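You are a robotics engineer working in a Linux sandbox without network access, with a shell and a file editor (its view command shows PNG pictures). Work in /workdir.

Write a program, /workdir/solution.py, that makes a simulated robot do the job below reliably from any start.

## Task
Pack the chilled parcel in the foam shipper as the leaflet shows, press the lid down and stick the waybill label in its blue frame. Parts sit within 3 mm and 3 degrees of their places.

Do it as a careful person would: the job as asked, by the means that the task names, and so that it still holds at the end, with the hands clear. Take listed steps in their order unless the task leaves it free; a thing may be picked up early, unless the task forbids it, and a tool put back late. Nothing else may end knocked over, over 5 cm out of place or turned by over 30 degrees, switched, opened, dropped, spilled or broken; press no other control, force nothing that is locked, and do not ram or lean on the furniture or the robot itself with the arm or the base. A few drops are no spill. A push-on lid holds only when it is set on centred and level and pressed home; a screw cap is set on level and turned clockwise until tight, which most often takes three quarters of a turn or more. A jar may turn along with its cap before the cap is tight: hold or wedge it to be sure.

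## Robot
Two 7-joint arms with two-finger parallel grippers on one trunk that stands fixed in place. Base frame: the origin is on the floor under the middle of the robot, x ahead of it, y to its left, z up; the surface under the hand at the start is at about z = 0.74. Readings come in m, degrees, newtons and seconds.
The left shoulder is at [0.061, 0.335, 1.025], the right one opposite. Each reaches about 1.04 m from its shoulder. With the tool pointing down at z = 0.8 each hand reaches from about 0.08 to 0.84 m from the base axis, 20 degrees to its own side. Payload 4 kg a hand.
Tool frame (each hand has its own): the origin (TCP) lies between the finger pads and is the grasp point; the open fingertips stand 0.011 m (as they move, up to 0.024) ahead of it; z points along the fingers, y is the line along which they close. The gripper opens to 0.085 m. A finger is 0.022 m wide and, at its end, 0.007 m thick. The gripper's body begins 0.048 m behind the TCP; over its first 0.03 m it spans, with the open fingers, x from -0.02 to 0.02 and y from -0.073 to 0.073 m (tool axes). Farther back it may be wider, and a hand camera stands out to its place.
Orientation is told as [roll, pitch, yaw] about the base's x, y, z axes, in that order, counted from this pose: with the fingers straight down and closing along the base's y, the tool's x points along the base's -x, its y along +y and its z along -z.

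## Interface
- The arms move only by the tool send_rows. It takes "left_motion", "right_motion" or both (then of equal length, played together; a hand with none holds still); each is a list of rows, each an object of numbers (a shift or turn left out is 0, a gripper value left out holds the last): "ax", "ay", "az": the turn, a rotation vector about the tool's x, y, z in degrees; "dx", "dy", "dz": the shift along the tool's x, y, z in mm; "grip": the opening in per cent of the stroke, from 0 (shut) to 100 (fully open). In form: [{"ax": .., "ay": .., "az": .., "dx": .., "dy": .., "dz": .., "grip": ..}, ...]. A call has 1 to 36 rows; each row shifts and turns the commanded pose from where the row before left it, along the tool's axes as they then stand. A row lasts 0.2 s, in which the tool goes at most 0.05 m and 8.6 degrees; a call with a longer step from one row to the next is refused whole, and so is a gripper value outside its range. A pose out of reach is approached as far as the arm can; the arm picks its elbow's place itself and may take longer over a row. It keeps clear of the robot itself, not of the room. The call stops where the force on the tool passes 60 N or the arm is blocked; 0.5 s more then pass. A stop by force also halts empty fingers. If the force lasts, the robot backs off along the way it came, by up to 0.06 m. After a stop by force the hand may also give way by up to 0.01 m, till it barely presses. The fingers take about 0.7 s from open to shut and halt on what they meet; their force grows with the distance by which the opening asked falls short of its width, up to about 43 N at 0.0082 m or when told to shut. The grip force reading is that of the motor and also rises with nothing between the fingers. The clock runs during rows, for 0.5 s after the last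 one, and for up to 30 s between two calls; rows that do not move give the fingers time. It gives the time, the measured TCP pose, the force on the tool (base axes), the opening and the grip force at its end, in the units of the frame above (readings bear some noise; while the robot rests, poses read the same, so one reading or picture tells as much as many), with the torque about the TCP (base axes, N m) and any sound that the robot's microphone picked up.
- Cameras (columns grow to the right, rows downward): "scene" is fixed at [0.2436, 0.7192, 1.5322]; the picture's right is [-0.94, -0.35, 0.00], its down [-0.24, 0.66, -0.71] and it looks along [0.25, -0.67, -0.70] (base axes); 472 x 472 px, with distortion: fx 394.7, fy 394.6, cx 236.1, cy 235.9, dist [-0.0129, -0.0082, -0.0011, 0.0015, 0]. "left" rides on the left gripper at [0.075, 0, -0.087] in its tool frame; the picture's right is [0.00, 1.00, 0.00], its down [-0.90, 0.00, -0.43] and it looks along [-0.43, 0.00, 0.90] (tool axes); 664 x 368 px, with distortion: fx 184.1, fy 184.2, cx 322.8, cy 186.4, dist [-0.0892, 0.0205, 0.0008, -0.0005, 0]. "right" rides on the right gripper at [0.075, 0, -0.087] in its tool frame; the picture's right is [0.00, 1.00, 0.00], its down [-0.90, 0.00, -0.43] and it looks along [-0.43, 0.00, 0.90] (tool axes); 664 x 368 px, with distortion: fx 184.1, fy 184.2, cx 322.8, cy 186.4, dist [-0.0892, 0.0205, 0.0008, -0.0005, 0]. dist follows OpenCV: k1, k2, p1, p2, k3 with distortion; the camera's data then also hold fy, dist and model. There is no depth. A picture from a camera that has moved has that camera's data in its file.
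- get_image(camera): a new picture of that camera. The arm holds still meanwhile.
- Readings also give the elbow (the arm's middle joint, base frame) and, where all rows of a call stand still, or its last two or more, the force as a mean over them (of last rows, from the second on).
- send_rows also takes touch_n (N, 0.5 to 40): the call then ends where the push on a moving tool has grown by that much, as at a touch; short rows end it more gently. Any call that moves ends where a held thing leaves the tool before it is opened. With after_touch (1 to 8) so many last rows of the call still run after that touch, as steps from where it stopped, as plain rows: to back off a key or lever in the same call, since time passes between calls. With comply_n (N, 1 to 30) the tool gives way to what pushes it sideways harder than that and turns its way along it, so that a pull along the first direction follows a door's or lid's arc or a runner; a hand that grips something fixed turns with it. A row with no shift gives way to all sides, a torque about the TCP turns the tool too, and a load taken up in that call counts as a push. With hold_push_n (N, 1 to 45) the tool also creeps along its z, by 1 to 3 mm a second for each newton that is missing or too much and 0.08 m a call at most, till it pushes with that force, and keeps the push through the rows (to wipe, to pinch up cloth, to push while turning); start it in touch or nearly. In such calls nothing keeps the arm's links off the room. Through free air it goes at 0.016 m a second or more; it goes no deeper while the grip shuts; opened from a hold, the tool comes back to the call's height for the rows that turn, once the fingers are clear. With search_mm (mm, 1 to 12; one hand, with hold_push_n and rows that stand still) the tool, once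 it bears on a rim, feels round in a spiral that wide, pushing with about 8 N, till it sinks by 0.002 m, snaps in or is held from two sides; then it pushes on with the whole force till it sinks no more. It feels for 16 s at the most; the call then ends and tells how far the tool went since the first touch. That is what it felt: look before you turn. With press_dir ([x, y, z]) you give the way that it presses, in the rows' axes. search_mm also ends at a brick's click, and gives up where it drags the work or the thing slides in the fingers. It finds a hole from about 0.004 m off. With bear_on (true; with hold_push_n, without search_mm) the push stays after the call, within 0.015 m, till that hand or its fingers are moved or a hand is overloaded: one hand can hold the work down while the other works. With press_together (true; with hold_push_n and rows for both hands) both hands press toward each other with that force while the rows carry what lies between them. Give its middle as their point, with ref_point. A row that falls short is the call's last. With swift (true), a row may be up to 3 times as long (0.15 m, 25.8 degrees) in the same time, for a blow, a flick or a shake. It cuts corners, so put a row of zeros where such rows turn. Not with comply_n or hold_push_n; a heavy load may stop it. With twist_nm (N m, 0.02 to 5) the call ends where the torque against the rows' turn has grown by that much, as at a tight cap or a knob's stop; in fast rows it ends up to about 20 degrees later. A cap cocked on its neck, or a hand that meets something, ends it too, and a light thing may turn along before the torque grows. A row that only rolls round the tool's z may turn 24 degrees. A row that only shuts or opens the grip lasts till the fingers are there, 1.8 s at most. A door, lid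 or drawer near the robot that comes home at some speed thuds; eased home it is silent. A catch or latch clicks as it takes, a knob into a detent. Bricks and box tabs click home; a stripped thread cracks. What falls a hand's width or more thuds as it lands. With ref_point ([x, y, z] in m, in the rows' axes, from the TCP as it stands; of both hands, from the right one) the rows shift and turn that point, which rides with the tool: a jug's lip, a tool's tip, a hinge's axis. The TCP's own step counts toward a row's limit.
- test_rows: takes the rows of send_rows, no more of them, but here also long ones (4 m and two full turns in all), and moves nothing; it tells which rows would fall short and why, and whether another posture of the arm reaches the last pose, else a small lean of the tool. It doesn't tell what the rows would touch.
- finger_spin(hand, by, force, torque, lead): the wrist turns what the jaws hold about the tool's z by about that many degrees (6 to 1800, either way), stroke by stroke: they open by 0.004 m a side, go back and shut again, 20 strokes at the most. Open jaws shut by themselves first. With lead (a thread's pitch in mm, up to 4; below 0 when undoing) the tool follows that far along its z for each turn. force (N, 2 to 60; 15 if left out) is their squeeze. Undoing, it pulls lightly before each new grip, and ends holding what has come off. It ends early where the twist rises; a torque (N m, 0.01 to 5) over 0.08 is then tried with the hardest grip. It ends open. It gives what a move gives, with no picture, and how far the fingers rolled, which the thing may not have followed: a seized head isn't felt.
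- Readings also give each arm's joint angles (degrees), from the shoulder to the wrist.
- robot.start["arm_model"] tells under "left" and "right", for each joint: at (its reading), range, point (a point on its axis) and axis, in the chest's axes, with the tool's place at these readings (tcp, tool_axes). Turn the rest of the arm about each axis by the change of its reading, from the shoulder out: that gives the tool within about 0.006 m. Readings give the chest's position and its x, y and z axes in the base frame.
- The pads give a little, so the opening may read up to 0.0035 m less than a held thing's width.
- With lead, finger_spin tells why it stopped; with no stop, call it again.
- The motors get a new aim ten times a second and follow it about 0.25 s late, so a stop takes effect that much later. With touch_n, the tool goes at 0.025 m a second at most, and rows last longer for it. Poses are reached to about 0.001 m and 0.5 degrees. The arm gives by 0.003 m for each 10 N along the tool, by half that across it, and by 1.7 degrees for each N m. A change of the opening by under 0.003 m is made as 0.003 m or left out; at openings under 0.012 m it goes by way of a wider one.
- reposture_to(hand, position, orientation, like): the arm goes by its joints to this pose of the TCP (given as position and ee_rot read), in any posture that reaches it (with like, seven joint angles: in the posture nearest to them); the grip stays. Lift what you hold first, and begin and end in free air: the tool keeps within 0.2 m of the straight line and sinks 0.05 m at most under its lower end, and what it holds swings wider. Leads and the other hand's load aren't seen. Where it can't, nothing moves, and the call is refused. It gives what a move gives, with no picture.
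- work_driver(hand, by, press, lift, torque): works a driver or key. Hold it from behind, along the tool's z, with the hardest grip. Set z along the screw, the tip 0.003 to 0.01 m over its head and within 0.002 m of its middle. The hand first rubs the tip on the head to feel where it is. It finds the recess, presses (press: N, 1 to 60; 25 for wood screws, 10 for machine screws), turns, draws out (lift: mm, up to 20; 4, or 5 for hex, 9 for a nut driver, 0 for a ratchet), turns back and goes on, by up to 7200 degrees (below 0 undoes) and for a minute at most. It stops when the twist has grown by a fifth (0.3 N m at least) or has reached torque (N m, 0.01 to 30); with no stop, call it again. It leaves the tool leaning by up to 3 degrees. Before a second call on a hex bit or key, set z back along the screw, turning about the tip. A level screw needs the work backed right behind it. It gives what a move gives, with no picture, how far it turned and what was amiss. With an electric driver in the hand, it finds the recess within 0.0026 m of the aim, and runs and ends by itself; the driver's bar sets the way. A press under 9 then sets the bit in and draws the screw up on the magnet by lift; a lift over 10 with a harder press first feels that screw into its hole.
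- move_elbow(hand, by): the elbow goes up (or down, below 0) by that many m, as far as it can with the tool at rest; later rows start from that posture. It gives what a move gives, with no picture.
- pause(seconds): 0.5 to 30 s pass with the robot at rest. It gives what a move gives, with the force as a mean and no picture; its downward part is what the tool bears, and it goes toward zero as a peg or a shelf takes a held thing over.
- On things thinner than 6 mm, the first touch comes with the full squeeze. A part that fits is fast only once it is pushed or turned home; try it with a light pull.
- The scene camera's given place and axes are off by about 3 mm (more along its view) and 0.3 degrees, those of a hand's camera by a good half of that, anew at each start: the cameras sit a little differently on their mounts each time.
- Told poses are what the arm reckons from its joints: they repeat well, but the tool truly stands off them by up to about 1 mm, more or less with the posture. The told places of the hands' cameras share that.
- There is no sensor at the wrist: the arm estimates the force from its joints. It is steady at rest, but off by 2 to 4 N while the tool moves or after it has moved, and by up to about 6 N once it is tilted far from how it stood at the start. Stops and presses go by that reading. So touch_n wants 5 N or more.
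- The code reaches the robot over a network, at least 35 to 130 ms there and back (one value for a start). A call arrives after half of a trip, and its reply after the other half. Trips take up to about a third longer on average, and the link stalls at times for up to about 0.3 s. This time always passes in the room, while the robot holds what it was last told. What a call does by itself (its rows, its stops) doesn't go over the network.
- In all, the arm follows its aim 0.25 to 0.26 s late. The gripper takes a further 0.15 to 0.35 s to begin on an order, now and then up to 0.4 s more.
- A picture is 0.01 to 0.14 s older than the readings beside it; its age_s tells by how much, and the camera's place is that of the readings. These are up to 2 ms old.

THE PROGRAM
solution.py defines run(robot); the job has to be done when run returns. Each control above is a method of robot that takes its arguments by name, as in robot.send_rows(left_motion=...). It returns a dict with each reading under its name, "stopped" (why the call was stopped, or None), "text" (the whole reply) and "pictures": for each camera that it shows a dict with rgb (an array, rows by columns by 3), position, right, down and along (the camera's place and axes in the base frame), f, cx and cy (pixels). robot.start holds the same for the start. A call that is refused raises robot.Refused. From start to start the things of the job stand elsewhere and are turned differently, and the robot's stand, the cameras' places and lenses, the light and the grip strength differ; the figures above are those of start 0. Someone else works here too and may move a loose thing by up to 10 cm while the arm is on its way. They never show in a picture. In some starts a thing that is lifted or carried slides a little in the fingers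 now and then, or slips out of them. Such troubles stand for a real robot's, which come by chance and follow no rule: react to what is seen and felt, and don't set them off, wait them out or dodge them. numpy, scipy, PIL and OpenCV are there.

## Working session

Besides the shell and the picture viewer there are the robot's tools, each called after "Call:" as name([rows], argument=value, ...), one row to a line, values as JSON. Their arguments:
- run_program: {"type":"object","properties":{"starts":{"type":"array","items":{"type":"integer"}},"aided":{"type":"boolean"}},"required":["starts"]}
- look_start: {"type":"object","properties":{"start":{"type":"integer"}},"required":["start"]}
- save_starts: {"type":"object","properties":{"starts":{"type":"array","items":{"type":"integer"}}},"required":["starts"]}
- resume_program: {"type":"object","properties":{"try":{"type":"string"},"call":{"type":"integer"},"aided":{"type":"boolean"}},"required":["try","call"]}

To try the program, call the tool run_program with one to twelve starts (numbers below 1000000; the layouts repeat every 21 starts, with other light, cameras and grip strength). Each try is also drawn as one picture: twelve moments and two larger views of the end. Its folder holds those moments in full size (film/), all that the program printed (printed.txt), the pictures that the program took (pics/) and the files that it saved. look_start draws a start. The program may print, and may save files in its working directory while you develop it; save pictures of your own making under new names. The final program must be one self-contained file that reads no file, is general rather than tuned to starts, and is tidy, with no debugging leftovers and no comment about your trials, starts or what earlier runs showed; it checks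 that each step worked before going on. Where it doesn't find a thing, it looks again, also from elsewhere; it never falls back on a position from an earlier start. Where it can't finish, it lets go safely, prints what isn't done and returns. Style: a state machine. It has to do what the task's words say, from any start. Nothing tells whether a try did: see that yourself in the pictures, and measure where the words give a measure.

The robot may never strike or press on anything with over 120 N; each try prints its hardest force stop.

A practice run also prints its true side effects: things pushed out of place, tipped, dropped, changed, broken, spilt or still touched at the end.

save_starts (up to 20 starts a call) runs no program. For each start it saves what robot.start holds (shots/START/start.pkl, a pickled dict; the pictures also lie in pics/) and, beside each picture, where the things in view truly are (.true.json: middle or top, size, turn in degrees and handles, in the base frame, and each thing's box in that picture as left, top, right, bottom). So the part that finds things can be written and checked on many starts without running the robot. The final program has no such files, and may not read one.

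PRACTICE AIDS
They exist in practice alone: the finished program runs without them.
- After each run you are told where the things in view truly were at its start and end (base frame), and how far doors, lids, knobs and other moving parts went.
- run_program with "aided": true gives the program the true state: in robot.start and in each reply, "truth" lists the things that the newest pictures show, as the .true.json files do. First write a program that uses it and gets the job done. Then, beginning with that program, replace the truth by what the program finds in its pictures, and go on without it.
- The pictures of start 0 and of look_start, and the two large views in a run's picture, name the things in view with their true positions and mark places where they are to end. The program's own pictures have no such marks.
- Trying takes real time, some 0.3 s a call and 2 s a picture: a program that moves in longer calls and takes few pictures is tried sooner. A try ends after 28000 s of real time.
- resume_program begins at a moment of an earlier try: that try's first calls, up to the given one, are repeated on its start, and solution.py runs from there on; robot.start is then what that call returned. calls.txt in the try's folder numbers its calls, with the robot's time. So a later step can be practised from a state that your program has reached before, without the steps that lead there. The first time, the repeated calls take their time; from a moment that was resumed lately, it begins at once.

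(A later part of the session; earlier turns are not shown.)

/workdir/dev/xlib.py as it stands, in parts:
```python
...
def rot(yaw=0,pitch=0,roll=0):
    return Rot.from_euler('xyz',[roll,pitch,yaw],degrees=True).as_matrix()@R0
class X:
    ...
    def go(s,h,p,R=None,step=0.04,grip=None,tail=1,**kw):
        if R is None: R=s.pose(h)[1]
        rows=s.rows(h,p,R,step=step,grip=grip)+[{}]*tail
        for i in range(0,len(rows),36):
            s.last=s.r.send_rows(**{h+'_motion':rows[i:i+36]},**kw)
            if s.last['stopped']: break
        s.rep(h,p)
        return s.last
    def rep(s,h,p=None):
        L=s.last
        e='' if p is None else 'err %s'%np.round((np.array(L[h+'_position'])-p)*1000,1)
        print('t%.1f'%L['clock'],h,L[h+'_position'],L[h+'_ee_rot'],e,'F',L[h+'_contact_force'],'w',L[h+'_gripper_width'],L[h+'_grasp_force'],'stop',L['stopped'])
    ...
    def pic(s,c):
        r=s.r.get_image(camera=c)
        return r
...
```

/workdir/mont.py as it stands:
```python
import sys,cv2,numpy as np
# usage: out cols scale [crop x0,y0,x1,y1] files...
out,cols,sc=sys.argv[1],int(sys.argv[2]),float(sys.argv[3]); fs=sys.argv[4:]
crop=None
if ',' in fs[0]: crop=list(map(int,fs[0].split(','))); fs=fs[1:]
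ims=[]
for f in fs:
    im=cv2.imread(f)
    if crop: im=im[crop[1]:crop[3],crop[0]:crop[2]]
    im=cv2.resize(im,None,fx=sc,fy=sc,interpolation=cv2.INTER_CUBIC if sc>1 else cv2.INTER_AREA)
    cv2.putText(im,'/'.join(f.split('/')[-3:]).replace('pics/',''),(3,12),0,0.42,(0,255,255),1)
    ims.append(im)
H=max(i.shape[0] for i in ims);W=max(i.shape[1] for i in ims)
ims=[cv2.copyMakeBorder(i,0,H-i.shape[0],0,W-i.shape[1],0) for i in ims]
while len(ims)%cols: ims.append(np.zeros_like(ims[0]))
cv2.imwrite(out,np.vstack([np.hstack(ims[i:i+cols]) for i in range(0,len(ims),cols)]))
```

View /workdir/v/a.png

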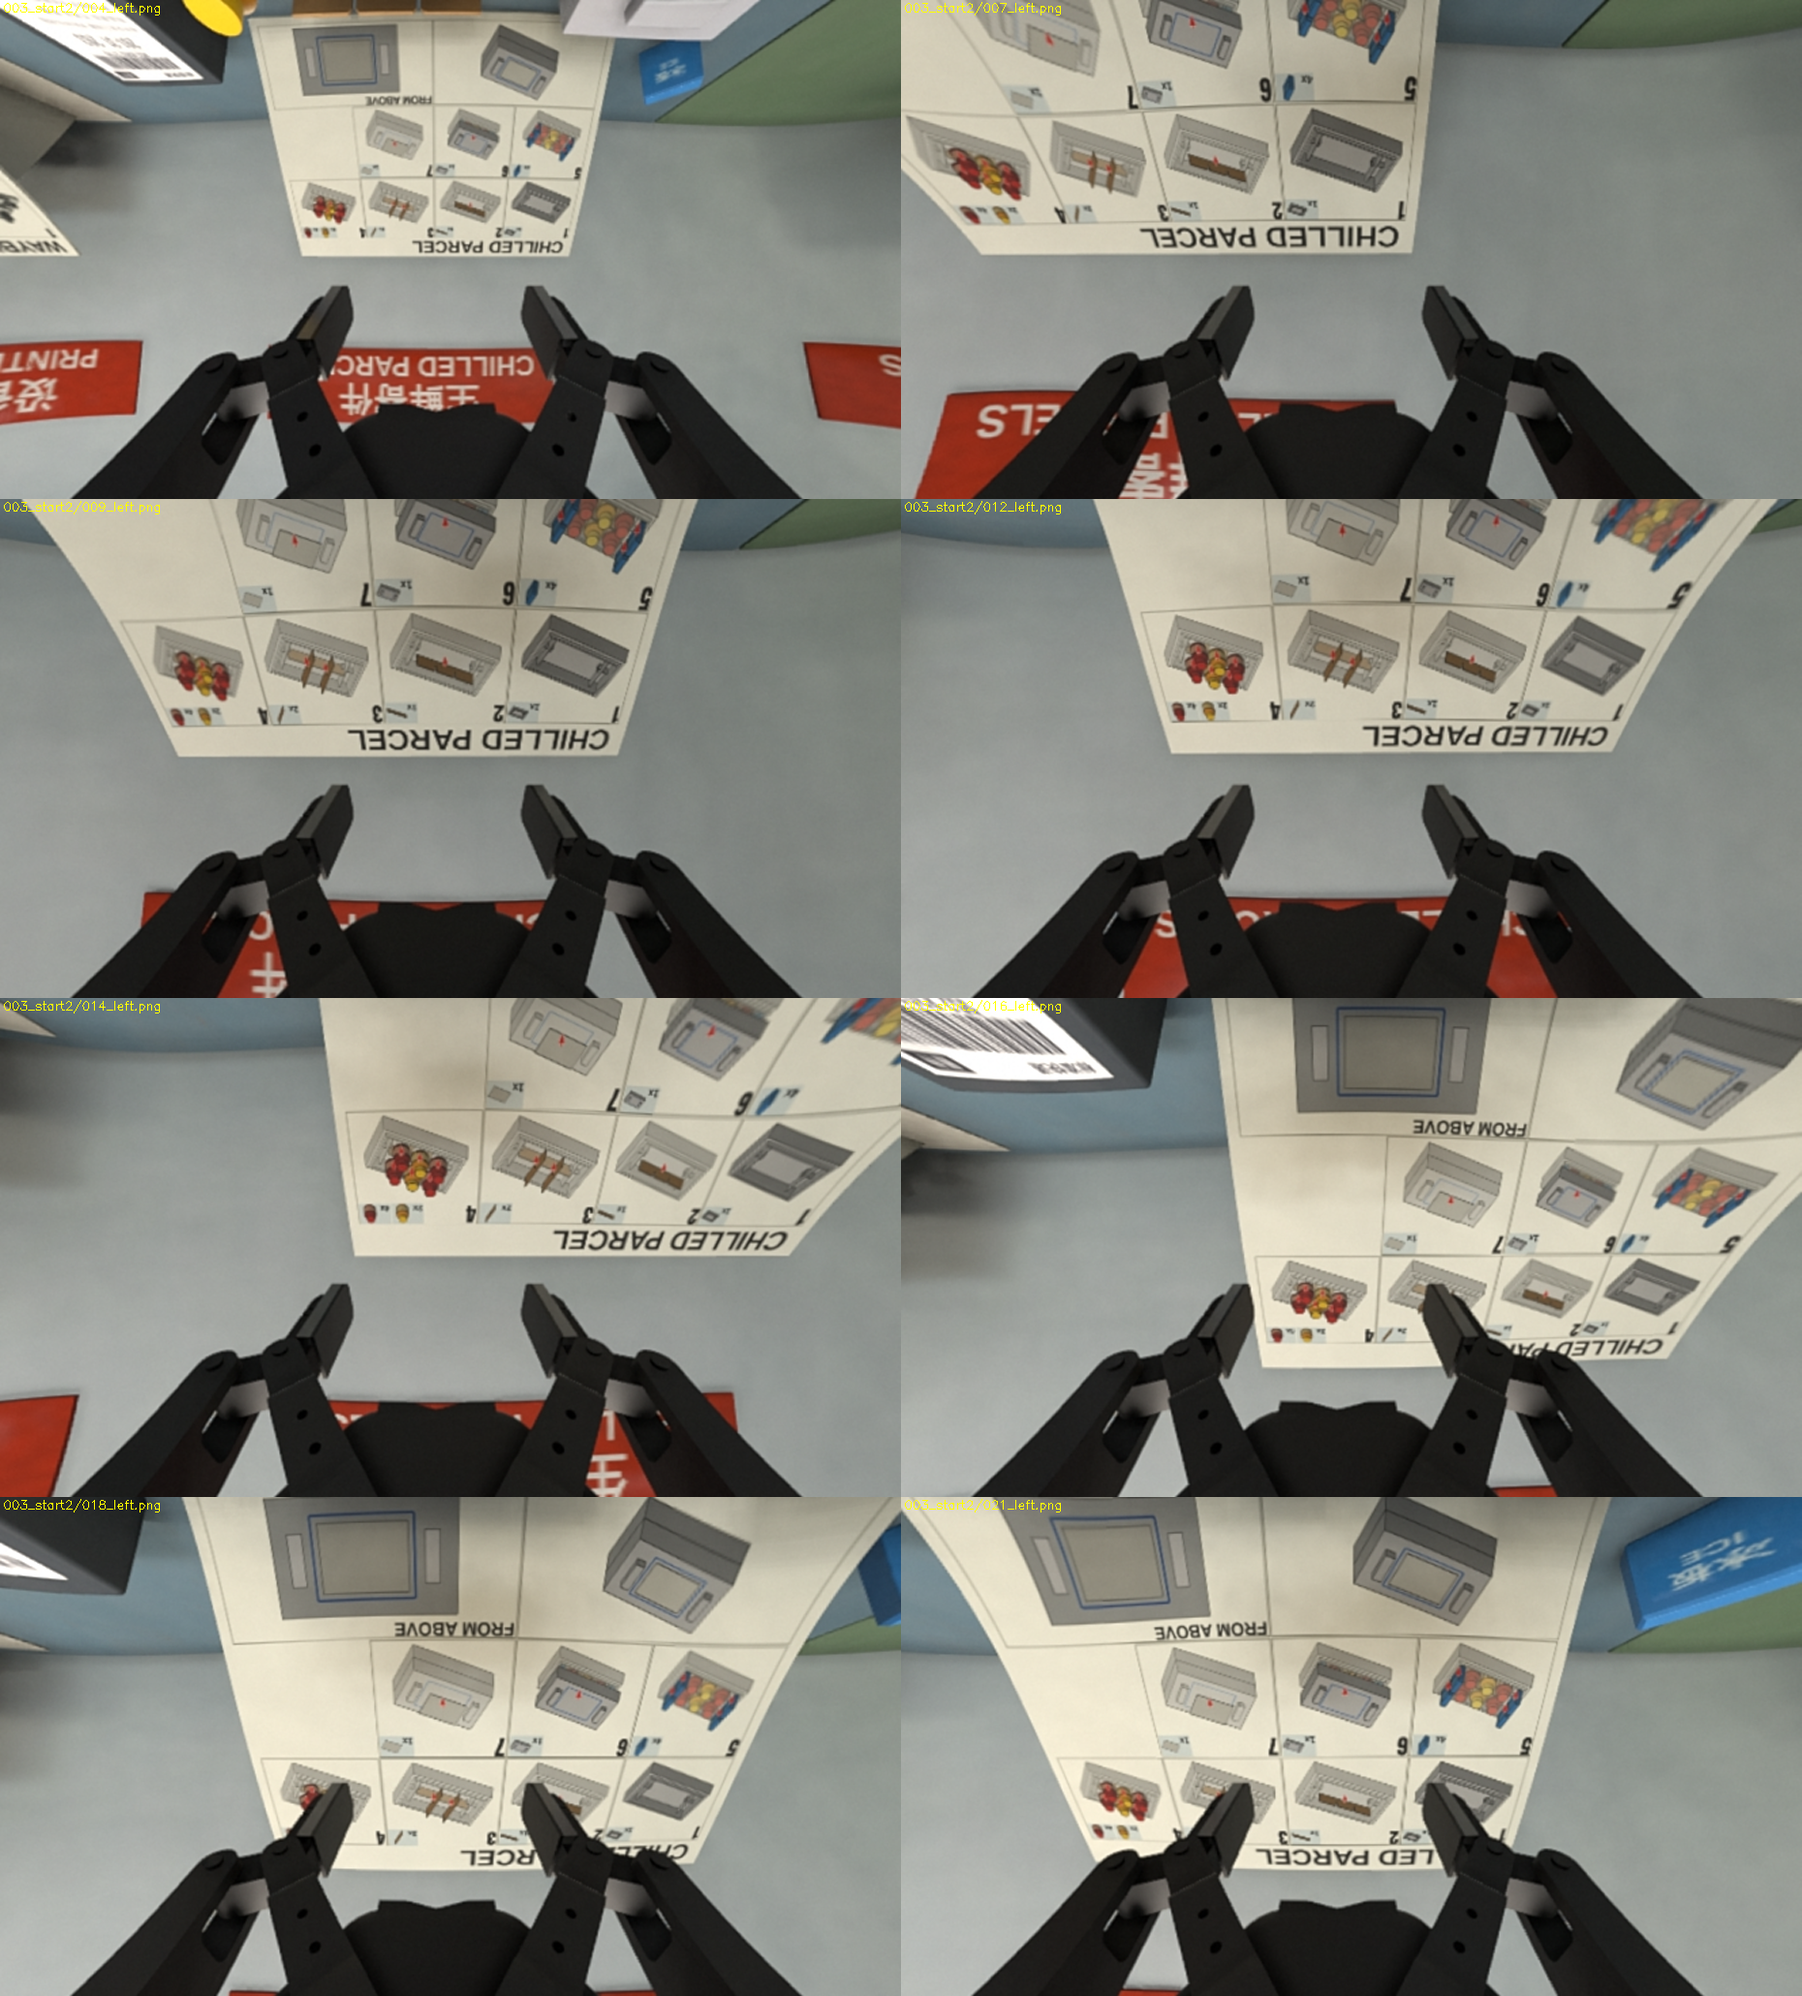

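```bash
cd /workdir && P=runs/003_start2/pics; python3 mont.py v/a.png 2 2 150,0,520,300 $P/028_left.png $P/030_left.png $P/025_left.png $P/032_left.png; python3 mont.py v/b.png 1 2 $P/032_left.png $P/035_left.png; ls $P/*left.png
```

```text
runs/003_start2/pics/000_left.png
runs/003_start2/pics/004_left.png
runs/003_start2/pics/007_left.png
runs/003_start2/pics/009_left.png
runs/003_start2/pics/012_left.png
runs/003_start2/pics/014_left.png
runs/003_start2/pics/016_left.png
runs/003_start2/pics/018_left.png
runs/003_start2/pics/021_left.png
runs/003_start2/pics/023_left.png
runs/003_start2/pics/025_left.png
runs/003_start2/pics/028_left.png
runs/003_start2/pics/030_left.png
runs/003_start2/pics/032_left.png
runs/003_start2/pics/035_left.png
```

View /workdir/v/a.png

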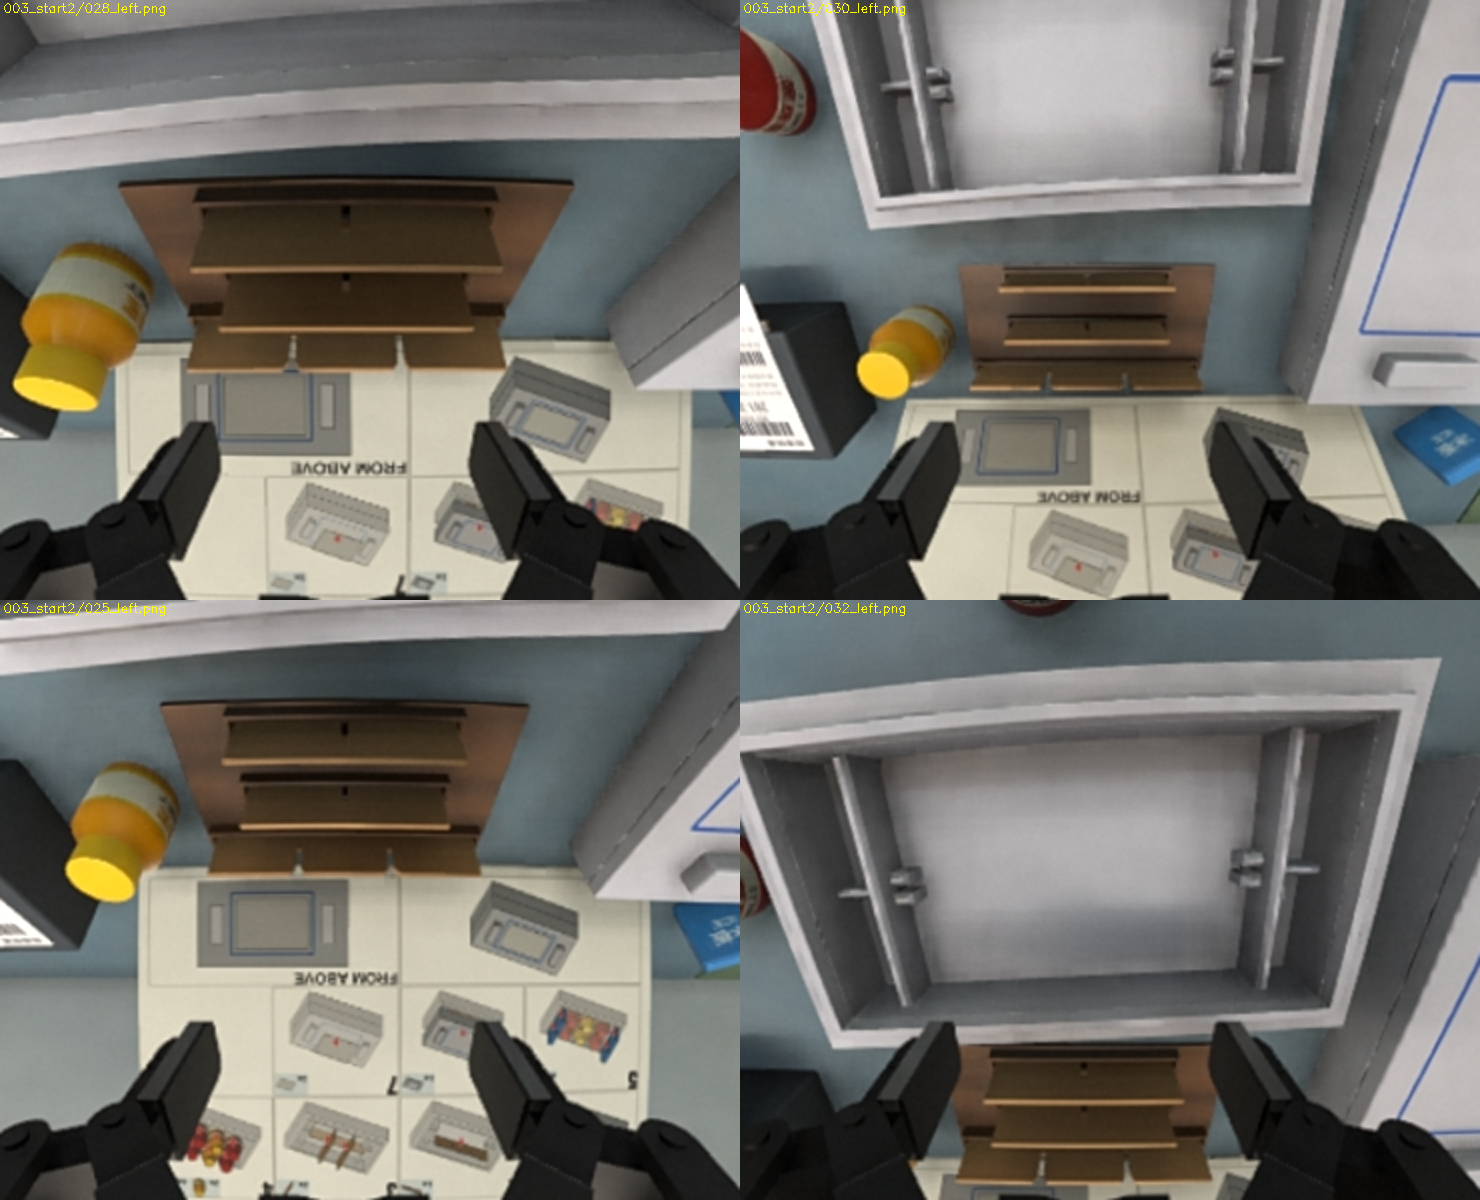

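View /workdir/v/b.png

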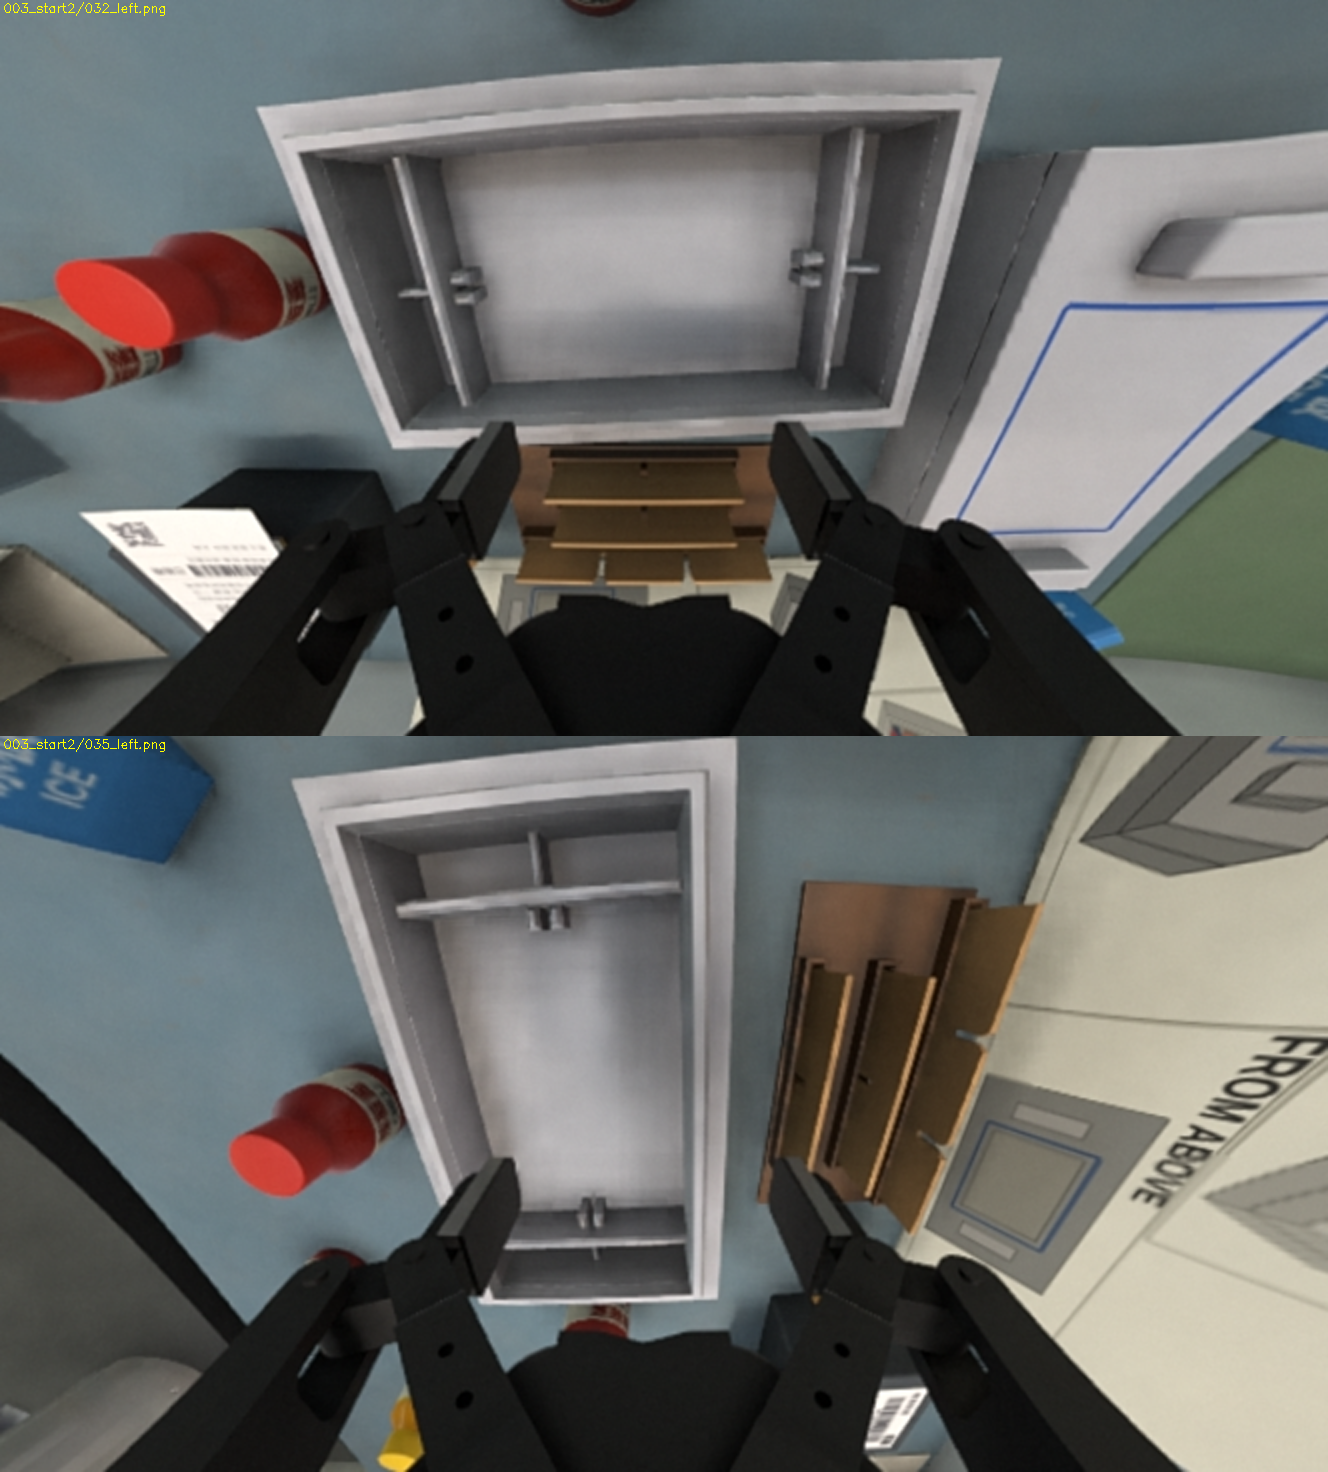

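```bash
cd /workdir && cat > dev/e2.py <<'E'
def run(robot):
    x=X(robot)
    log=[]
    def P(h,tag):
        r=x.pic(h); log.append((tag,h,r['pictures'][h],dict((k,v) for k,v in x.last.items() if k not in('pictures',))))
    x.go('right',[0.45,-0.40,1.05],rot())
    h='left'
    # settle tests
    x.go(h,[0.60,0.03,0.90],rot(0,0),tail=0)
    for i in range(3):
        x.last=robot.send_rows(left_motion=[{}]); x.rep(h)
    for i in range(5):
        x.last=robot.send_rows(left_motion=[{'dy':0.3}]); x.rep(h)
    for i in range(5):
        x.last=robot.send_rows(left_motion=[{'dy':-0.3}]); x.rep(h)
    for i in range(3):
        x.last=robot.send_rows(left_motion=[{'dy':10}]); x.rep(h)
    for i in range(3):
        x.last=robot.send_rows(left_motion=[{'dy':-10}]); x.rep(h)
    for i in range(3):
        x.last=robot.send_rows(left_motion=[{'az':0.2}]); x.rep(h)
    def at(p,R,tag,hh='left'):
        x.go(hh,p,R,tail=2); P(hh,tag)
    at([0.62,0.03,0.84],rot(0,0),'ship')
    at([0.62,0.12,0.84],rot(0,0),'ship')
    at([0.62,-0.06,0.84],rot(0,0),'ship')
    at([0.56,0.03,0.86],rot(0,-25),'ship')
    at([0.56,0.03,0.86],rot(-90,0),'ship')
    at([0.56,-0.06,0.84],rot(-90,0),'ship')
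    at([0.56,0.07,0.84],rot(-90,0),'ship')
    at([0.56,0.10,0.86],rot(-90,-25),'ship')
    at([0.56,0.03,0.95],rot(-90,0),'ship')
    at([0.56,0.03,0.95],rot(0,0),'ship')
    at([0.50,0.03,0.90],rot(0,-35),'ship')
    at([0.66,0.03,0.84],rot(0,-45),'rack')
    at([0.73,0.03,0.84],rot(0,-25),'rack')
    at([0.76,0.03,0.83],rot(0,0),'rack')
    at([0.66,0.28,0.90],rot(0,0),'lid')
    at([0.56,0.28,0.86],rot(0,0),'lid')
    at([0.49,0.28,0.85],rot(0,-40),'lid')
    at([0.64,0.28,0.90],rot(-90,0),'lid')
    at([0.54,0.28,0.86],rot(-90,-20),'lid')
    at([0.45,0.28,0.92],rot(0,0),'lid')
    at([0.30,0.39,0.92],rot(25,0),'brick')
    at([0.30,0.39,0.86],rot(25,0),'brick')
    at([0.30,0.39,0.86],rot(-65,0),'brick')
    x.go('left',[0.40,0.35,1.0],rot(0))
    at([0.72,-0.23,0.92],rot(0,0),'label','right')
    at([0.72,-0.23,0.87],rot(0,-20),'label','right')
    at([0.66,-0.23,0.87],rot(0,-45),'label','right')
    at([0.72,-0.23,0.92],rot(0,0),'label','right')
    at([0.72,-0.28,0.87],rot(90,-30),'label','right')
    at([0.40,-0.30,0.92],rot(0,0),'bottle','right')
    at([0.40,-0.30,0.86],rot(0,0),'bottle','right')
    at([0.40,-0.30,0.86],rot(0,-30),'bottle','right')
    x.go('right',[0.45,-0.40,1.05],rot())
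    x.go('left',[0.6,0.1,1.0],rot(0,-30))
    for y in (0.15,0.05,-0.05):
        at([0.885,y,0.985],rot(0,-35),'leaf')
    x.go('left',[0.6,0.1,1.0],rot(0,-30))
    pickle.dump(log,open('log.pkl','wb'))
E
cat dev/xlib.py dev/e2.py > solution.py
cat > cam.py <<'E'
import numpy as np, cv2, json
def load(path):
    c=json.load(open(path.replace('.png','.json'))); c['rgb']=cv2.imread(path)[:,:,::-1].copy(); return c
def KD(c): return np.array([[c['f'],0,c['cx']],[0,c['fy'],c['cy']],[0,0,1.]]),np.array(c['dist'],float)
def RW(c): return np.array([c['right'],c['down'],c['along']],float)
def ray(c,u,v):
    K,D=KD(c); n=cv2.undistortPointsIter(np.array([[[u,v]]],float),K,D,None,None,(3,50,1e-9))[0,0]
    return np.array(c['position'],float),RW(c).T@np.array([n[0],n[1],1])
def onz(c,u,v,z):
    p,d=ray(c,u,v); return p+d*(z-p[2])/d[2]
def tri(rs):
    A=np.zeros((3,3));b=np.zeros(3)
    for p,d in rs:
        d=d/np.linalg.norm(d);M=np.eye(3)-np.outer(d,d);A+=M;b+=M@p
    return np.linalg.solve(A,b)
def proj(c,P):
    P=np.asarray(P,float); q=(P-np.array(c['position']))@RW(c).T
    x,y=q[...,0]/q[...,2],q[...,1]/q[...,2]; k1,k2,p1,p2,k3=c['dist']; r=x*x+y*y; g=1+k1*r+k2*r*r
    return np.stack([c['f']*(x*g+2*p1*x*y+p2*(r+2*x*x))+c['cx'],c['fy']*(y*g+p1*(r+2*y*y)+2*p2*x*y)+c['cy']],-1)
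def rect(c,o,a,b,ra,rb,res):
    A,B=np.meshgrid(np.arange(ra[0],ra[1],res),np.arange(rb[0],rb[1],res))
    P=np.array(o)+A[...,None]*np.array(a)+B[...,None]*np.array(b)
    uv=proj(c,P).astype(np.float32)
    return cv2.remap(c['rgb'],uv[...,0],uv[...,1],cv2.INTER_CUBIC)
E
python3 - <<'E'
import sys; sys.path.insert(0,'/workdir')
from cam import *
P='/workdir/runs/003_start2/pics/'
k=1.4*1820/1860
a=load(P+'004_left.png');b=load(P+'009_left.png');c=load(P+'018_left.png')
print(tri([ray(a,305/k,258/k),ray(b,181/k,(764-504)/k)]),tri([ray(a,574/k,258/k),ray(b,624/k,(763-504)/k)]))
print(onz(a,252/k,18/k,0.74))
E
```

```text
[ 0.95305231 -0.13614002  1.00276165] [0.94101441 0.28144744 1.00272965]
[ 0.80339292 -0.13644536  0.74      ]
```

Call:
run_program(starts=[2], aided=true)

```text
start 2: the program ran to its end; ended at 109 s after 96 calls; force stops 0; side effects: none; picture: runs/004_start2/film.png
truly, at the start (base frame, m): foam shipper middle [0.561, 0.026, 0.771], turned -87.0 degrees; long divider middle [0.763, 0.03, 0.767], turned -90.0 degrees; short divider middle [0.725, 0.03, 0.767], turned -90.0 degrees; short divider middle [0.687, 0.03, 0.767], turned -90.0 degrees; chilli sauce bottle middle [0.422, 0.01, 0.779], turned -167.0 degrees; honey bottle middle [0.737, -0.107, 0.779], turned 84.0 degrees; chilli sauce bottle middle [0.339, -0.149, 0.779], turned -109.0 degrees; chilli sauce bottle middle [0.596, -0.3, 0.779], turned 48.0 degrees; honey bottle middle [0.382, -0.304, 0.779], turned 31.0 degrees; chilli sauce bottle middle [0.56, -0.178, 0.779], turned 51.0 degrees; ice brick middle [0.282, 0.392, 0.774], turned 115.0 degrees; ice brick middle [0.372, 0.167, 0.774], turned -54.0 degrees; ice brick middle [0.621, 0.412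, 0.774], turned -106.0 degrees; ice brick middle [0.832, 0.371, 0.774], turned 43.0 degrees; foam lid middle [0.639, 0.281, 0.777], turned 0.0 degrees; waybill label middle [0.739, -0.231, 0.815], turned -89.0 degrees
truly, at the end (base frame, m): foam shipper middle [0.561, 0.026, 0.771], turned -87.0 degrees; long divider middle [0.763, 0.03, 0.767], turned -90.0 degrees; short divider middle [0.725, 0.03, 0.767], turned -90.0 degrees; short divider middle [0.687, 0.03, 0.767], turned -90.0 degrees; chilli sauce bottle middle [0.422, 0.01, 0.779], turned -167.0 degrees; honey bottle middle [0.737, -0.107, 0.779], turned 84.0 degrees; chilli sauce bottle middle [0.339, -0.149, 0.779], turned -109.0 degrees; chilli sauce bottle middle [0.596, -0.3, 0.779], turned 48.0 degrees; honey bottle middle [0.382, -0.304, 0.779], turned 31.0 degrees; chilli sauce bottle middle [0.56, -0.178, 0.779], turned 51.0 degrees; ice brick middle [0.282, 0.392, 0.774], turned 115.0 degrees; ice brick middle [0.372, 0.167, 0.774], turned -54.0 degrees; ice brick middle [0.621, 0.412, 0.774], turned -106.0 degrees; ice brick middle [0.832, 0.371, 0.774], turned 43.0 degrees; foam lid middle [0.639, 0.281, 0.777], turned 0.0 degrees; waybill label middle [0.739, -0.231, 0.815], turned -89.0 degrees
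 w 0.0851 0.0 stop None
t60.2 left [0.6399, 0.2809, 0.8995] [-0.2, 0.1, -89.9] err [-0.1  0.9 -0.5] F [0.2, 0.0, 0.4] w 0.0851 0.1 stop None
t62.0 left [0.5407, 0.2794, 0.861] [0.2, -20.2, -90.0] err [ 0.7 -0.6  1. ] F [-0.4, -0.8, -1.0] w 0.0851 0.1 stop None
t65.5 left [0.4498, 0.2806, 0.9196] [0.2, -0.1, -0.1] err [-0.2  0.6 -0.4] F [0.1, -1.5, 0.2] w 0.0851 0.0 stop None
t67.6 left [0.2997, 0.39, 0.9202] [0.0, 0.3, 25.0] err [-0.3  0.   0.2] F [-0.6, 0.3, -0.1] w 0.0851 0.0 stop None
t69.2 left [0.3004, 0.39, 0.86] [-0.1, -0.2, 24.9] err [0.4 0.  0. ] F [0.3, 0.3, -0.9] w 0.0851 0.0 stop None
t72.7 left [0.3003, 0.3895, 0.8599] [-0.2, -0.1, -64.8] err [ 0.3 -0.5 -0.1] F [-0.3, 0.4, -0.3] w 0.0851 0.0 stop None
t75.5 left [0.4, 0.3498, 1.0005] [0.0, -0.2, 0.0] err [ 0.  -0.2  0.5] F [0.1, 0.4, -0.5] w 0.0851 0.0 stop None
t78.3 right [0.72, -0.23, 0.9194] [0.0, 0.0, 0.0] err [ 0.   0.  -0.6] F [-0.5, -0.5, 1.9] w 0.0851 0.0 stop None
t80.1 right [0.7205, -0.2306, 0.8704] [-0.1, -20.0, -0.2] err [ 0.5 -0.6  0.4] F [-0.7, 0.2, -2.1] w 0.0851 0.0 stop None
t82.9 right [0.6601, -0.23, 0.8702] [0.0, -45.2, 0.2] err [0.1 0.  0.2] F [-0.5, 0.1, 0.5] w 0.0851 0.0 stop None
t86.6 right [0.72, -0.2304, 0.9194] [0.2, 0.2, 0.2] err [ 0.  -0.4 -0.6] F [-0.9, -1.1, -0.4] w 0.0851 0.0 stop None
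t89.0 right [0.7203, -0.2478, 0.9012] [6.0, -10.2, 31.1] err [ 0.3 32.2 31.2] F [-0.1, -1.4, -0.6] w 0.0851 0.1 stop None
t91.9 right [0.3996, -0.3001, 0.9196] [-0.4, -0.2, -0.1] err [-0.4 -0.1 -0.4] F [-0.6, 1.5, 0.3] w 0.0851 0.1 stop None
t93.5 right [0.3994, -0.2987, 0.8606] [0.0, 0.1, 0.0] err [-0.6  1.3  0.6] F [-0.3, 0.8, 1.8] w 0.0851 0.1 stop None
t95.0 right [0.4009, -0.3004, 0.8601] [0.2, -26.2, 0.1] err [ 0.9 -0.4  0.1] F [0.4, -1.7, -0.1] w 0.0851 0.1 stop None
t97.3 right [0.4494, -0.4003, 1.0506] [0.1, 0.2, 0.2] err [-0.6 -0.3  0.6] F [1.3, 0.1, -0.4] w 0.0851 0.2 stop None
t99.7 left [0.6003, 0.0997, 0.9988] [0.3, -29.5, -0.2] err [ 0.3 -0.3 -1.2] F [-0.5, 1.4, -1.1] w 0.0851 0.1 stop None
t102.3 left [0.8849, 0.1501, 0.9861] [0.0, -35.2, 0.1] err [-0.1  0.1  1.1] F [0.5, -0.6, -1.3] w 0.0851 0.1 stop None
t104.2 left [0.8844, 0.0507, 0.9848] [-0.2, -35.2, -0.1] err [-0.6  0.7 -0.2] F [0.3, -0.1, -0.1] w 0.0851 0.1 stop None
t105.8 left [0.8835, 0.0469, 0.9842] [-0.2, -35.2, -0.1] err [-1.5 96.9 -0.8] F [-0.5, 0.1, 0.6] w 0.0851 0.1 stop None
t109.0 left [0.5995, 0.0997, 0.9997] [-0.2, -30.4, -0.1] err [-0.5 -0.3 -0.3] F [0.5, -0.2, -1.1] w 0.0851 0.0 stop None
```

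```bash
cd /workdir && ls runs/004_start2; head -42 runs/004_start2/printed.txt | cut -c1-140; ls runs/004_start2/pics/*.png | xargs -n1 basename | tr '\n' ' '
```

```text
calls.txt
film
film.png
log.pkl
pics
printed.txt
solution.py
t2.0 right [0.4503, -0.3999, 1.0503] [0.0, -0.1, 0.0] err [0.3 0.1 0.3] F [0.3, 0.3, -0.3] w 0.0851 0.0 stop None
t3.8 left [0.6002, 0.03, 0.9003] [0.2, 0.1, 0.1] err [0.2 0.  0.3] F [1.7, -0.3, 0.1] w 0.0851 0.2 stop None
t4.6 left [0.5994, 0.0301, 0.9] [0.0, 0.0, 0.1]  F [1.2, -0.1, -0.4] w 0.0851 0.1 stop None
t5.4 left [0.5994, 0.0301, 0.9001] [0.0, 0.0, 0.1]  F [1.2, -0.4, -0.4] w 0.0851 0.0 stop None
t6.2 left [0.5994, 0.0301, 0.9] [0.0, 0.0, 0.1]  F [1.2, -0.3, -0.4] w 0.0851 0.1 stop None
t7.0 left [0.5994, 0.0301, 0.9] [0.0, 0.0, 0.1]  F [1.4, -0.2, -0.5] w 0.0851 0.1 stop None
t7.8 left [0.5994, 0.0301, 0.9] [0.0, 0.0, 0.1]  F [1.3, -0.4, -0.5] w 0.0851 0.1 stop None
t8.6 left [0.6003, 0.0307, 0.8999] [0.0, 0.0, 0.1]  F [1.1, -0.4, -0.4] w 0.0851 0.1 stop None
t9.4 left [0.6002, 0.0306, 0.8998] [0.0, 0.0, 0.1]  F [1.1, -0.4, -0.8] w 0.0851 0.1 stop None
t10.2 left [0.5995, 0.0313, 0.8998] [0.0, 0.0, 0.1]  F [1.0, -0.7, -0.4] w 0.0851 0.0 stop None
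t11.0 left [0.5995, 0.0312, 0.8998] [0.0, 0.0, 0.1]  F [1.0, -0.6, -0.3] w 0.0851 0.0 stop None
t11.8 left [0.6003, 0.0307, 0.8996] [0.0, 0.0, 0.1]  F [1.3, -0.5, -0.2] w 0.0851 0.0 stop None
t12.6 left [0.6003, 0.0307, 0.8996] [0.0, 0.0, 0.1]  F [1.2, -0.6, -0.2] w 0.0851 0.1 stop None
t13.5 left [0.6003, 0.0308, 0.8997] [0.0, 0.0, 0.1]  F [1.3, -0.4, -0.3] w 0.0851 0.0 stop None
t14.3 left [0.5993, 0.0299, 0.9] [0.0, 0.0, 0.1]  F [1.3, -0.1, -0.3] w 0.0851 0.1 stop None
t15.1 left [0.6, 0.0396, 0.8997] [-0.1, 0.0, 0.1]  F [1.2, 0.1, -0.3] w 0.0851 0.1 stop None
t15.9 left [0.5995, 0.0494, 0.9007] [0.0, 0.0, 0.0]  F [0.6, -0.5, -1.7] w 0.0851 0.0 stop None
t16.7 left [0.5997, 0.0591, 0.9005] [0.0, 0.0, 0.0]  F [-0.7, 0.1, -1.7] w 0.0851 0.0 stop None
t17.5 left [0.6005, 0.0503, 0.9002] [0.1, 0.0, 0.1]  F [0.5, 0.4, -0.5] w 0.0851 0.0 stop None
t18.3 left [0.5999, 0.0399, 0.9001] [0.1, 0.0, 0.1]  F [0.4, 1.3, -0.8] w 0.0851 0.1 stop None
t19.1 left [0.5994, 0.0304, 0.9004] [0.1, 0.0, 0.1]  F [-0.3, 0.0, 0.1] w 0.0851 0.1 stop None
t19.9 left [0.5998, 0.0295, 0.9004] [0.0, 0.0, 0.1]  F [-0.9, 0.1, 0.1] w 0.0851 0.1 stop None
t20.7 left [0.5998, 0.0295, 0.9004] [0.0, 0.0, -0.4]  F [-0.7, 0.1, 0.2] w 0.0851 0.1 stop None
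t21.5 left [0.5997, 0.0295, 0.9003] [0.0, 0.0, -0.4]  F [-0.8, 0.0, 0.2] w 0.0851 0.0 stop None
t22.9 left [0.6199, 0.0301, 0.8392] [0.0, 0.0, -0.4] err [-0.1  0.1 -0.8] F [0.1, 0.6, -0.9] w 0.0851 0.1 stop None
t24.6 left [0.6203, 0.12, 0.8411] [0.0, 0.0, 0.0] err [0.3 0.  1.1] F [0.9, 1.1, 1.3] w 0.0851 0.1 stop None
t26.8 left [0.6197, -0.0598, 0.8395] [0.1, 0.0, 0.0] err [-0.3  0.2 -0.5] F [0.3, 0.7, -0.3] w 0.0851 0.0 stop None
t28.9 left [0.5596, 0.0299, 0.8595] [-0.2, -25.0, 0.2] err [-0.4 -0.1 -0.5] F [-0.2, 0.5, -0.9] w 0.0851 0.0 stop None
t32.3 left [0.5605, 0.03, 0.8592] [3.1, -4.4, -73.0] err [ 0.5  0.  -0.8] F [0.7, -0.1, 0.2] w 0.0851 0.1 stop None
t33.3 left [0.5596, 0.0288, 0.8594] [3.1, -4.4, -73.0] err [-0.4 88.8 19.4] F [-0.1, 0.5, 0.3] w 0.0851 0.0 stop None
t34.2 left [0.5598, 0.0291, 0.8595] [3.1, -4.4, -72.9] err [ -0.2 -40.9  19.5] F [-0.1, 0.5, 0.1] w 0.0851 0.1 stop None
t35.2 left [0.5597, 0.03, 0.8592] [3.2, -4.5, -73.4] err [ -0.3 -70.   -0.8] F [-0.5, -0.4, -1.3] w 0.0851 0.2 stop None
t36.1 left [0.5598, 0.0303, 0.859] [3.2, -4.5, -73.4] err [ -0.2   0.3 -91. ] F [-0.6, -0.2, -1.3] w 0.0851 0.0 stop None
t39.2 left [0.5603, 0.0299, 0.9515] [-0.1, 0.2, 0.1] err [ 0.3 -0.1  1.5] F [-0.4, -0.4, -0.8] w 0.0851 0.1 stop None
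t41.4 left [0.4993, 0.03, 0.8992] [0.1, -35.0, -0.3] err [-0.7  0.  -0.8] F [0.0, -1.6, -1.7] w 0.0851 0.1 stop None
t43.5 left [0.6606, 0.0313, 0.8403] [-0.1, -45.0, 0.3] err [0.6 1.3 0.3] F [0.9, 0.4, -1.2] w 0.0851 0.1 stop None
t45.4 left [0.73, 0.0298, 0.8403] [0.0, -25.2, 0.0] err [ 0.  -0.2  0.3] F [0.9, 0.9, -1.1] w 0.0851 0.0 stop None
t47.4 left [0.752, 0.0302, 0.8317] [-0.1, -5.8, 0.0] err [-8.   0.2  1.7] F [0.4, 0.4, -1.4] w 0.0851 0.1 stop None
t50.4 left [0.6598, 0.2802, 0.901] [0.1, -0.2, -0.1] err [-0.2  0.2  1. ] F [1.6, -0.7, 0.4] w 0.0851 0.1 stop None
t52.1 left [0.5596, 0.28, 0.8598] [-0.1, 0.4, 0.0] err [-0.4  0.  -0.2] F [2.1, 0.0, -0.3] w 0.0851 0.1 stop None
t54.5 left [0.4902, 0.279, 0.8501] [0.2, -40.2, -0.1] err [ 0.2 -1.   0.1] F [-1.1, -0.1, -1.3] w 0.0851 0.0 stop None
t60.2 left [0.6399, 0.2809, 0.8995] [-0.2, 0.1, -89.9] err [-0.1  0.9 -0.5] F [0.2, 0.0, 0.4] w 0.0851 0.1 stop None
000_left.png 000_right.png 000_scene.png 030_left.png 032_left.png 034_left.png 037_left.png 039_left.png 041_left.png 044_left.png 046_left.png 048_left.png 050_left.png 053_left.png 055_left.png 058_left.png 060_left.png 063_left.png 065_left.png 067_left.png 070_left.png 072_left.png 075_left.png 077_left.png 079_left.png 082_left.png 086_right.png 088_right.png 090_right.png 093_right.png 095_right.png 098_right.png 100_right.png 102_right.png 107_left.png 110_left.png 112_left.png 
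```

```bash
cd /workdir && python3 - <<'E'
import pickle
L=pickle.load(open('runs/004_start2/log.pkl','rb'))
for i,(tag,h,p,r) in enumerate(L):
    extra=[l for l in r['text'].split('\n') if not any(l.startswith(k) for k in ('clock','left_','right_','chest'))]
    print(i,tag,h,r[h+'_position'],r[h+'_joint angles'],extra)
E
P=runs/004_start2/pics; python3 mont.py v/a.png 2 1.4 $P/030_left.png $P/032_left.png $P/050_left.png $P/053_left.png $P/055_left.png $P/058_left.png $P/063_left.png $P/065_left.png
```

```text
0 ship left [0.6199, 0.0301, 0.8392] [15.5, 58.9, -32.5, 56.4, 29.0, 71.6, 136.8] ["left joints allow a turn about the tool's z of: [50.0, -350.0]"]
1 ship left [0.6203, 0.12, 0.8411] [5.2, 54.3, -33.3, 67.3, 29.1, 66.4, 141.2] ["left joints allow a turn about the tool's z of: [40.0, -360.0]"]
2 ship left [0.6197, -0.0598, 0.8395] [26.4, 66.1, -31.2, 38.2, 28.8, 80.6, 134.6] ["left joints allow a turn about the tool's z of: [40.0, -330.0]"]
3 ship left [0.5596, 0.0299, 0.8595] [29.2, 38.0, -15.0, 97.6, 47.7, 34.4, 102.6] ["left joints allow a turn about the tool's z of: [80.0, -360.0]"]
4 ship left [0.5605, 0.03, 0.8592] [-0.5, 81.4, -100.8, 77.0, 87.4, 98.3, 175.5] ['left hand out of reach, approached as far as the arm can: row 11 (row 11: joint 7 at its end (1 is at the shoulder); short by 0.0 m and 8.0 degrees)', "left joints allow a turn about the tool's z of: [0.0, -360.0]"]
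5 ship left [0.5596, 0.0288, 0.8594] [0.5, 84.6, -106.1, 77.1, 91.8, 102.7, 175.1] ['left hand out of reach, approached as far as the arm can: row 1 (row 1: joint 7 at its end (1 is at the shoulder); short by 0.03 m and 6.0 degrees)', "left joints allow a turn about the tool's z of: [0.0, -350.0]"]
6 ship left [0.5598, 0.0291, 0.8595] [0.5, 84.6, -106.0, 77.1, 91.8, 102.7, 175.1] ['left hand out of reach, approached as far as the arm can: row 1 (row 1: joint 7 at its end (1 is at the shoulder); short by 0.015 m and 6.0 degrees)', "left joints allow a turn about the tool's z of: [0.0, -350.0]"]
7 ship left [0.5597, 0.03, 0.8592] [0.6, 85.7, -107.8, 77.5, 93.2, 104.1, 175.5] ['left hand out of reach, approached as far as the arm can: row 1 (row 1: joint 7 at its end (1 is at the shoulder); short by 0.017 m and 6.0 degrees)', "left joints allow a turn about the tool's z of: [0.0, -350.0]"]
8 ship left [0.5598, 0.0303, 0.859] [0.6, 85.7, -107.8, 77.5, 93.2, 104.0, 175.5] ['left hand out of reach, approached as far as the arm can: row 1 (row 1: joint 7 at its end (1 is at the shoulder); short by 0.03 m and 6.0 degrees)', "left joints allow a turn about the tool's z of: [0.0, -350.0]"]
9 ship left [0.5603, 0.0299, 0.9515] [4.0, 67.4, -91.0, 61.3, 70.1, 101.4, 112.4] ["left joints allow a turn about the tool's z of: [60.0, -340.0]"]
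10 ship left [0.4993, 0.03, 0.8992] [3.9, 60.8, -82.5, 110.9, 97.3, 87.1, 65.5] ["left joints allow a turn about the tool's z of: [110.0, -240.0]"]
11 rack left [0.6606, 0.0313, 0.8403] [1.9, 71.2, -70.3, 97.1, 119.0, 77.2, 73.0] ["left joints allow a turn about the tool's z of: [110.0, -290.0]"]
12 rack left [0.73, 0.0298, 0.8403] [4.6, 71.8, -69.9, 63.2, 88.1, 70.7, 111.7] ["left joints allow a turn about the tool's z of: [60.0, -290.0]"]
13 rack left [0.752, 0.0302, 0.8317] [23.1, 81.4, -72.7, 4.5, 74.7, 92.0, 152.7] ['left hand out of reach, approached as far as the arm can: row 4 (row 4: joint 4 at its end (1 is at the shoulder); short by 0.008 m and 6.0 degrees)', "left joints allow a turn about the tool's z of: [20.0, -320.0]"]
14 lid left [0.6598, 0.2802, 0.901] [-21.1, 67.6, -80.1, 61.5, 65.9, 92.4, 141.1] ["left joints allow a turn about the tool's z of: [30.0, -360.0]"]
15 lid left [0.5596, 0.28, 0.8598] [-31.1, 66.4, -82.4, 88.6, 65.7, 83.7, 125.5] ["left joints allow a turn about the tool's z of: [50.0, -360.0]"]
16 lid left [0.4902, 0.279, 0.8501] [-35.6, 66.3, -84.2, 143.3, 118.8, 82.1, 65.0] ["left joints allow a turn about the tool's z of: [180.0, -250.0]"]
17 lid left [0.6399, 0.2809, 0.8995] [18.3, 45.5, 27.3, 69.0, 159.8, -70.3, 98.7] ["left joints allow a turn about the tool's z of: [80.0, -300.0]"]
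18 lid left [0.5407, 0.2794, 0.861] [3.6, 37.0, 16.0, 96.1, 144.2, -57.2, 121.9] ["left joints allow a turn about the tool's z of: [80.0, -320.0]"]
19 lid left [0.4498, 0.2806, 0.9196] [45.0, 25.7, 52.4, 108.9, 156.0, -57.0, 18.1] ["left joints allow a turn about the tool's z of: [170.0, -240.0]"]
20 brick left [0.2997, 0.39, 0.9202] [53.1, 3.1, 71.7, 132.2, 175.9, -47.2, -3.6] ["left joints allow a turn about the tool's z of: [170.0, -260.0]"]
21 brick left [0.3004, 0.39, 0.86] [35.3, 16.8, 60.9, 138.6, 154.1, -35.6, 21.1] ["left joints allow a turn about the tool's z of: [180.0, -270.0]"]
22 brick left [0.3003, 0.3895, 0.8599] [15.7, 12.5, 35.3, 137.8, 166.4, -32.9, 95.3] ["left joints allow a turn about the tool's z of: [90.0, -360.0]"]
23 label right [0.72, -0.23, 0.9194] [-1.5, 61.6, -40.0, 35.9, 34.5, 89.4, 159.4] ["right joints allow a turn about the tool's z of: [350.0, -20.0]"]
24 label right [0.7205, -0.2306, 0.8704] [-13.3, 54.2, -48.6, 75.5, 56.5, 53.3, 133.8] ["right joints allow a turn about the tool's z of: [360.0, -40.0]"]
25 label right [0.6601, -0.23, 0.8702] [-8.9, 41.4, -33.9, 115.4, 124.9, 34.1, 54.0] ["right joints allow a turn about the tool's z of: [300.0, -180.0]"]
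26 label right [0.72, -0.2304, 0.9194] [-2.5, 62.8, -45.3, 35.4, 39.0, 90.8, 158.4] ["right joints allow a turn about the tool's z of: [350.0, -20.0]"]
27 label right [0.7203, -0.2478, 0.9012] [-19.0, 79.2, -102.2, 52.8, 83.3, 95.6, 175.5] ['right hand out of reach, approached as far as the arm can: row 5 (row 5: joint 7 at its end (1 is at the shoulder); short by 0.004 m and 5.0 degrees)', "right joints allow a turn about the tool's z of: [360.0, 0.0]"]
28 bottle right [0.3996, -0.3001, 0.9196] [-42.9, 67.6, -108.5, 115.1, 62.1, 96.3, 102.6] ["right joints allow a turn about the tool's z of: [340.0, -80.0]"]
29 bottle right [0.3994, -0.2987, 0.8606] [-42.1, 73.3, -102.7, 119.9, 69.1, 92.3, 99.8] ["right joints allow a turn about the tool's z of: [360.0, -80.0]"]
30 bottle right [0.4009, -0.3004, 0.8601] [-43.7, 66.0, -102.4, 145.0, 92.1, 83.3, 74.5] ['right hand out of reach, approached as far as the arm can: row 4 (row 4: joint 4 at its end (1 is at the shoulder); short by 0.0 m and 4.0 degrees)', "right joints allow a turn about the tool's z of: [250.0, -100.0]"]
31 leaf left [0.8849, 0.1501, 0.9861] [27.3, 61.2, 48.1, 34.6, 140.8, -58.6, -2.8] ["left joints allow a turn about the tool's z of: [180.0, -180.0]"]
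32 leaf left [0.8844, 0.0507, 0.9848] [24.5, 71.7, 52.6, 2.4, 141.0, -74.1, -22.2] ["left joints allow a turn about the tool's z of: [190.0, -140.0]"]
33 leaf left [0.8835, 0.0469, 0.9842] [24.7, 71.9, 52.8, 2.0, 141.0, -74.2, -22.7] ['left hand out of reach, approached as far as the arm can: row 1 (row 1: joint 4 at its end (1 is at the shoulder); short by 0.03 m and 0.0 degrees)', "left joints allow a turn about the tool's z of: [190.0, -150.0]"]
```

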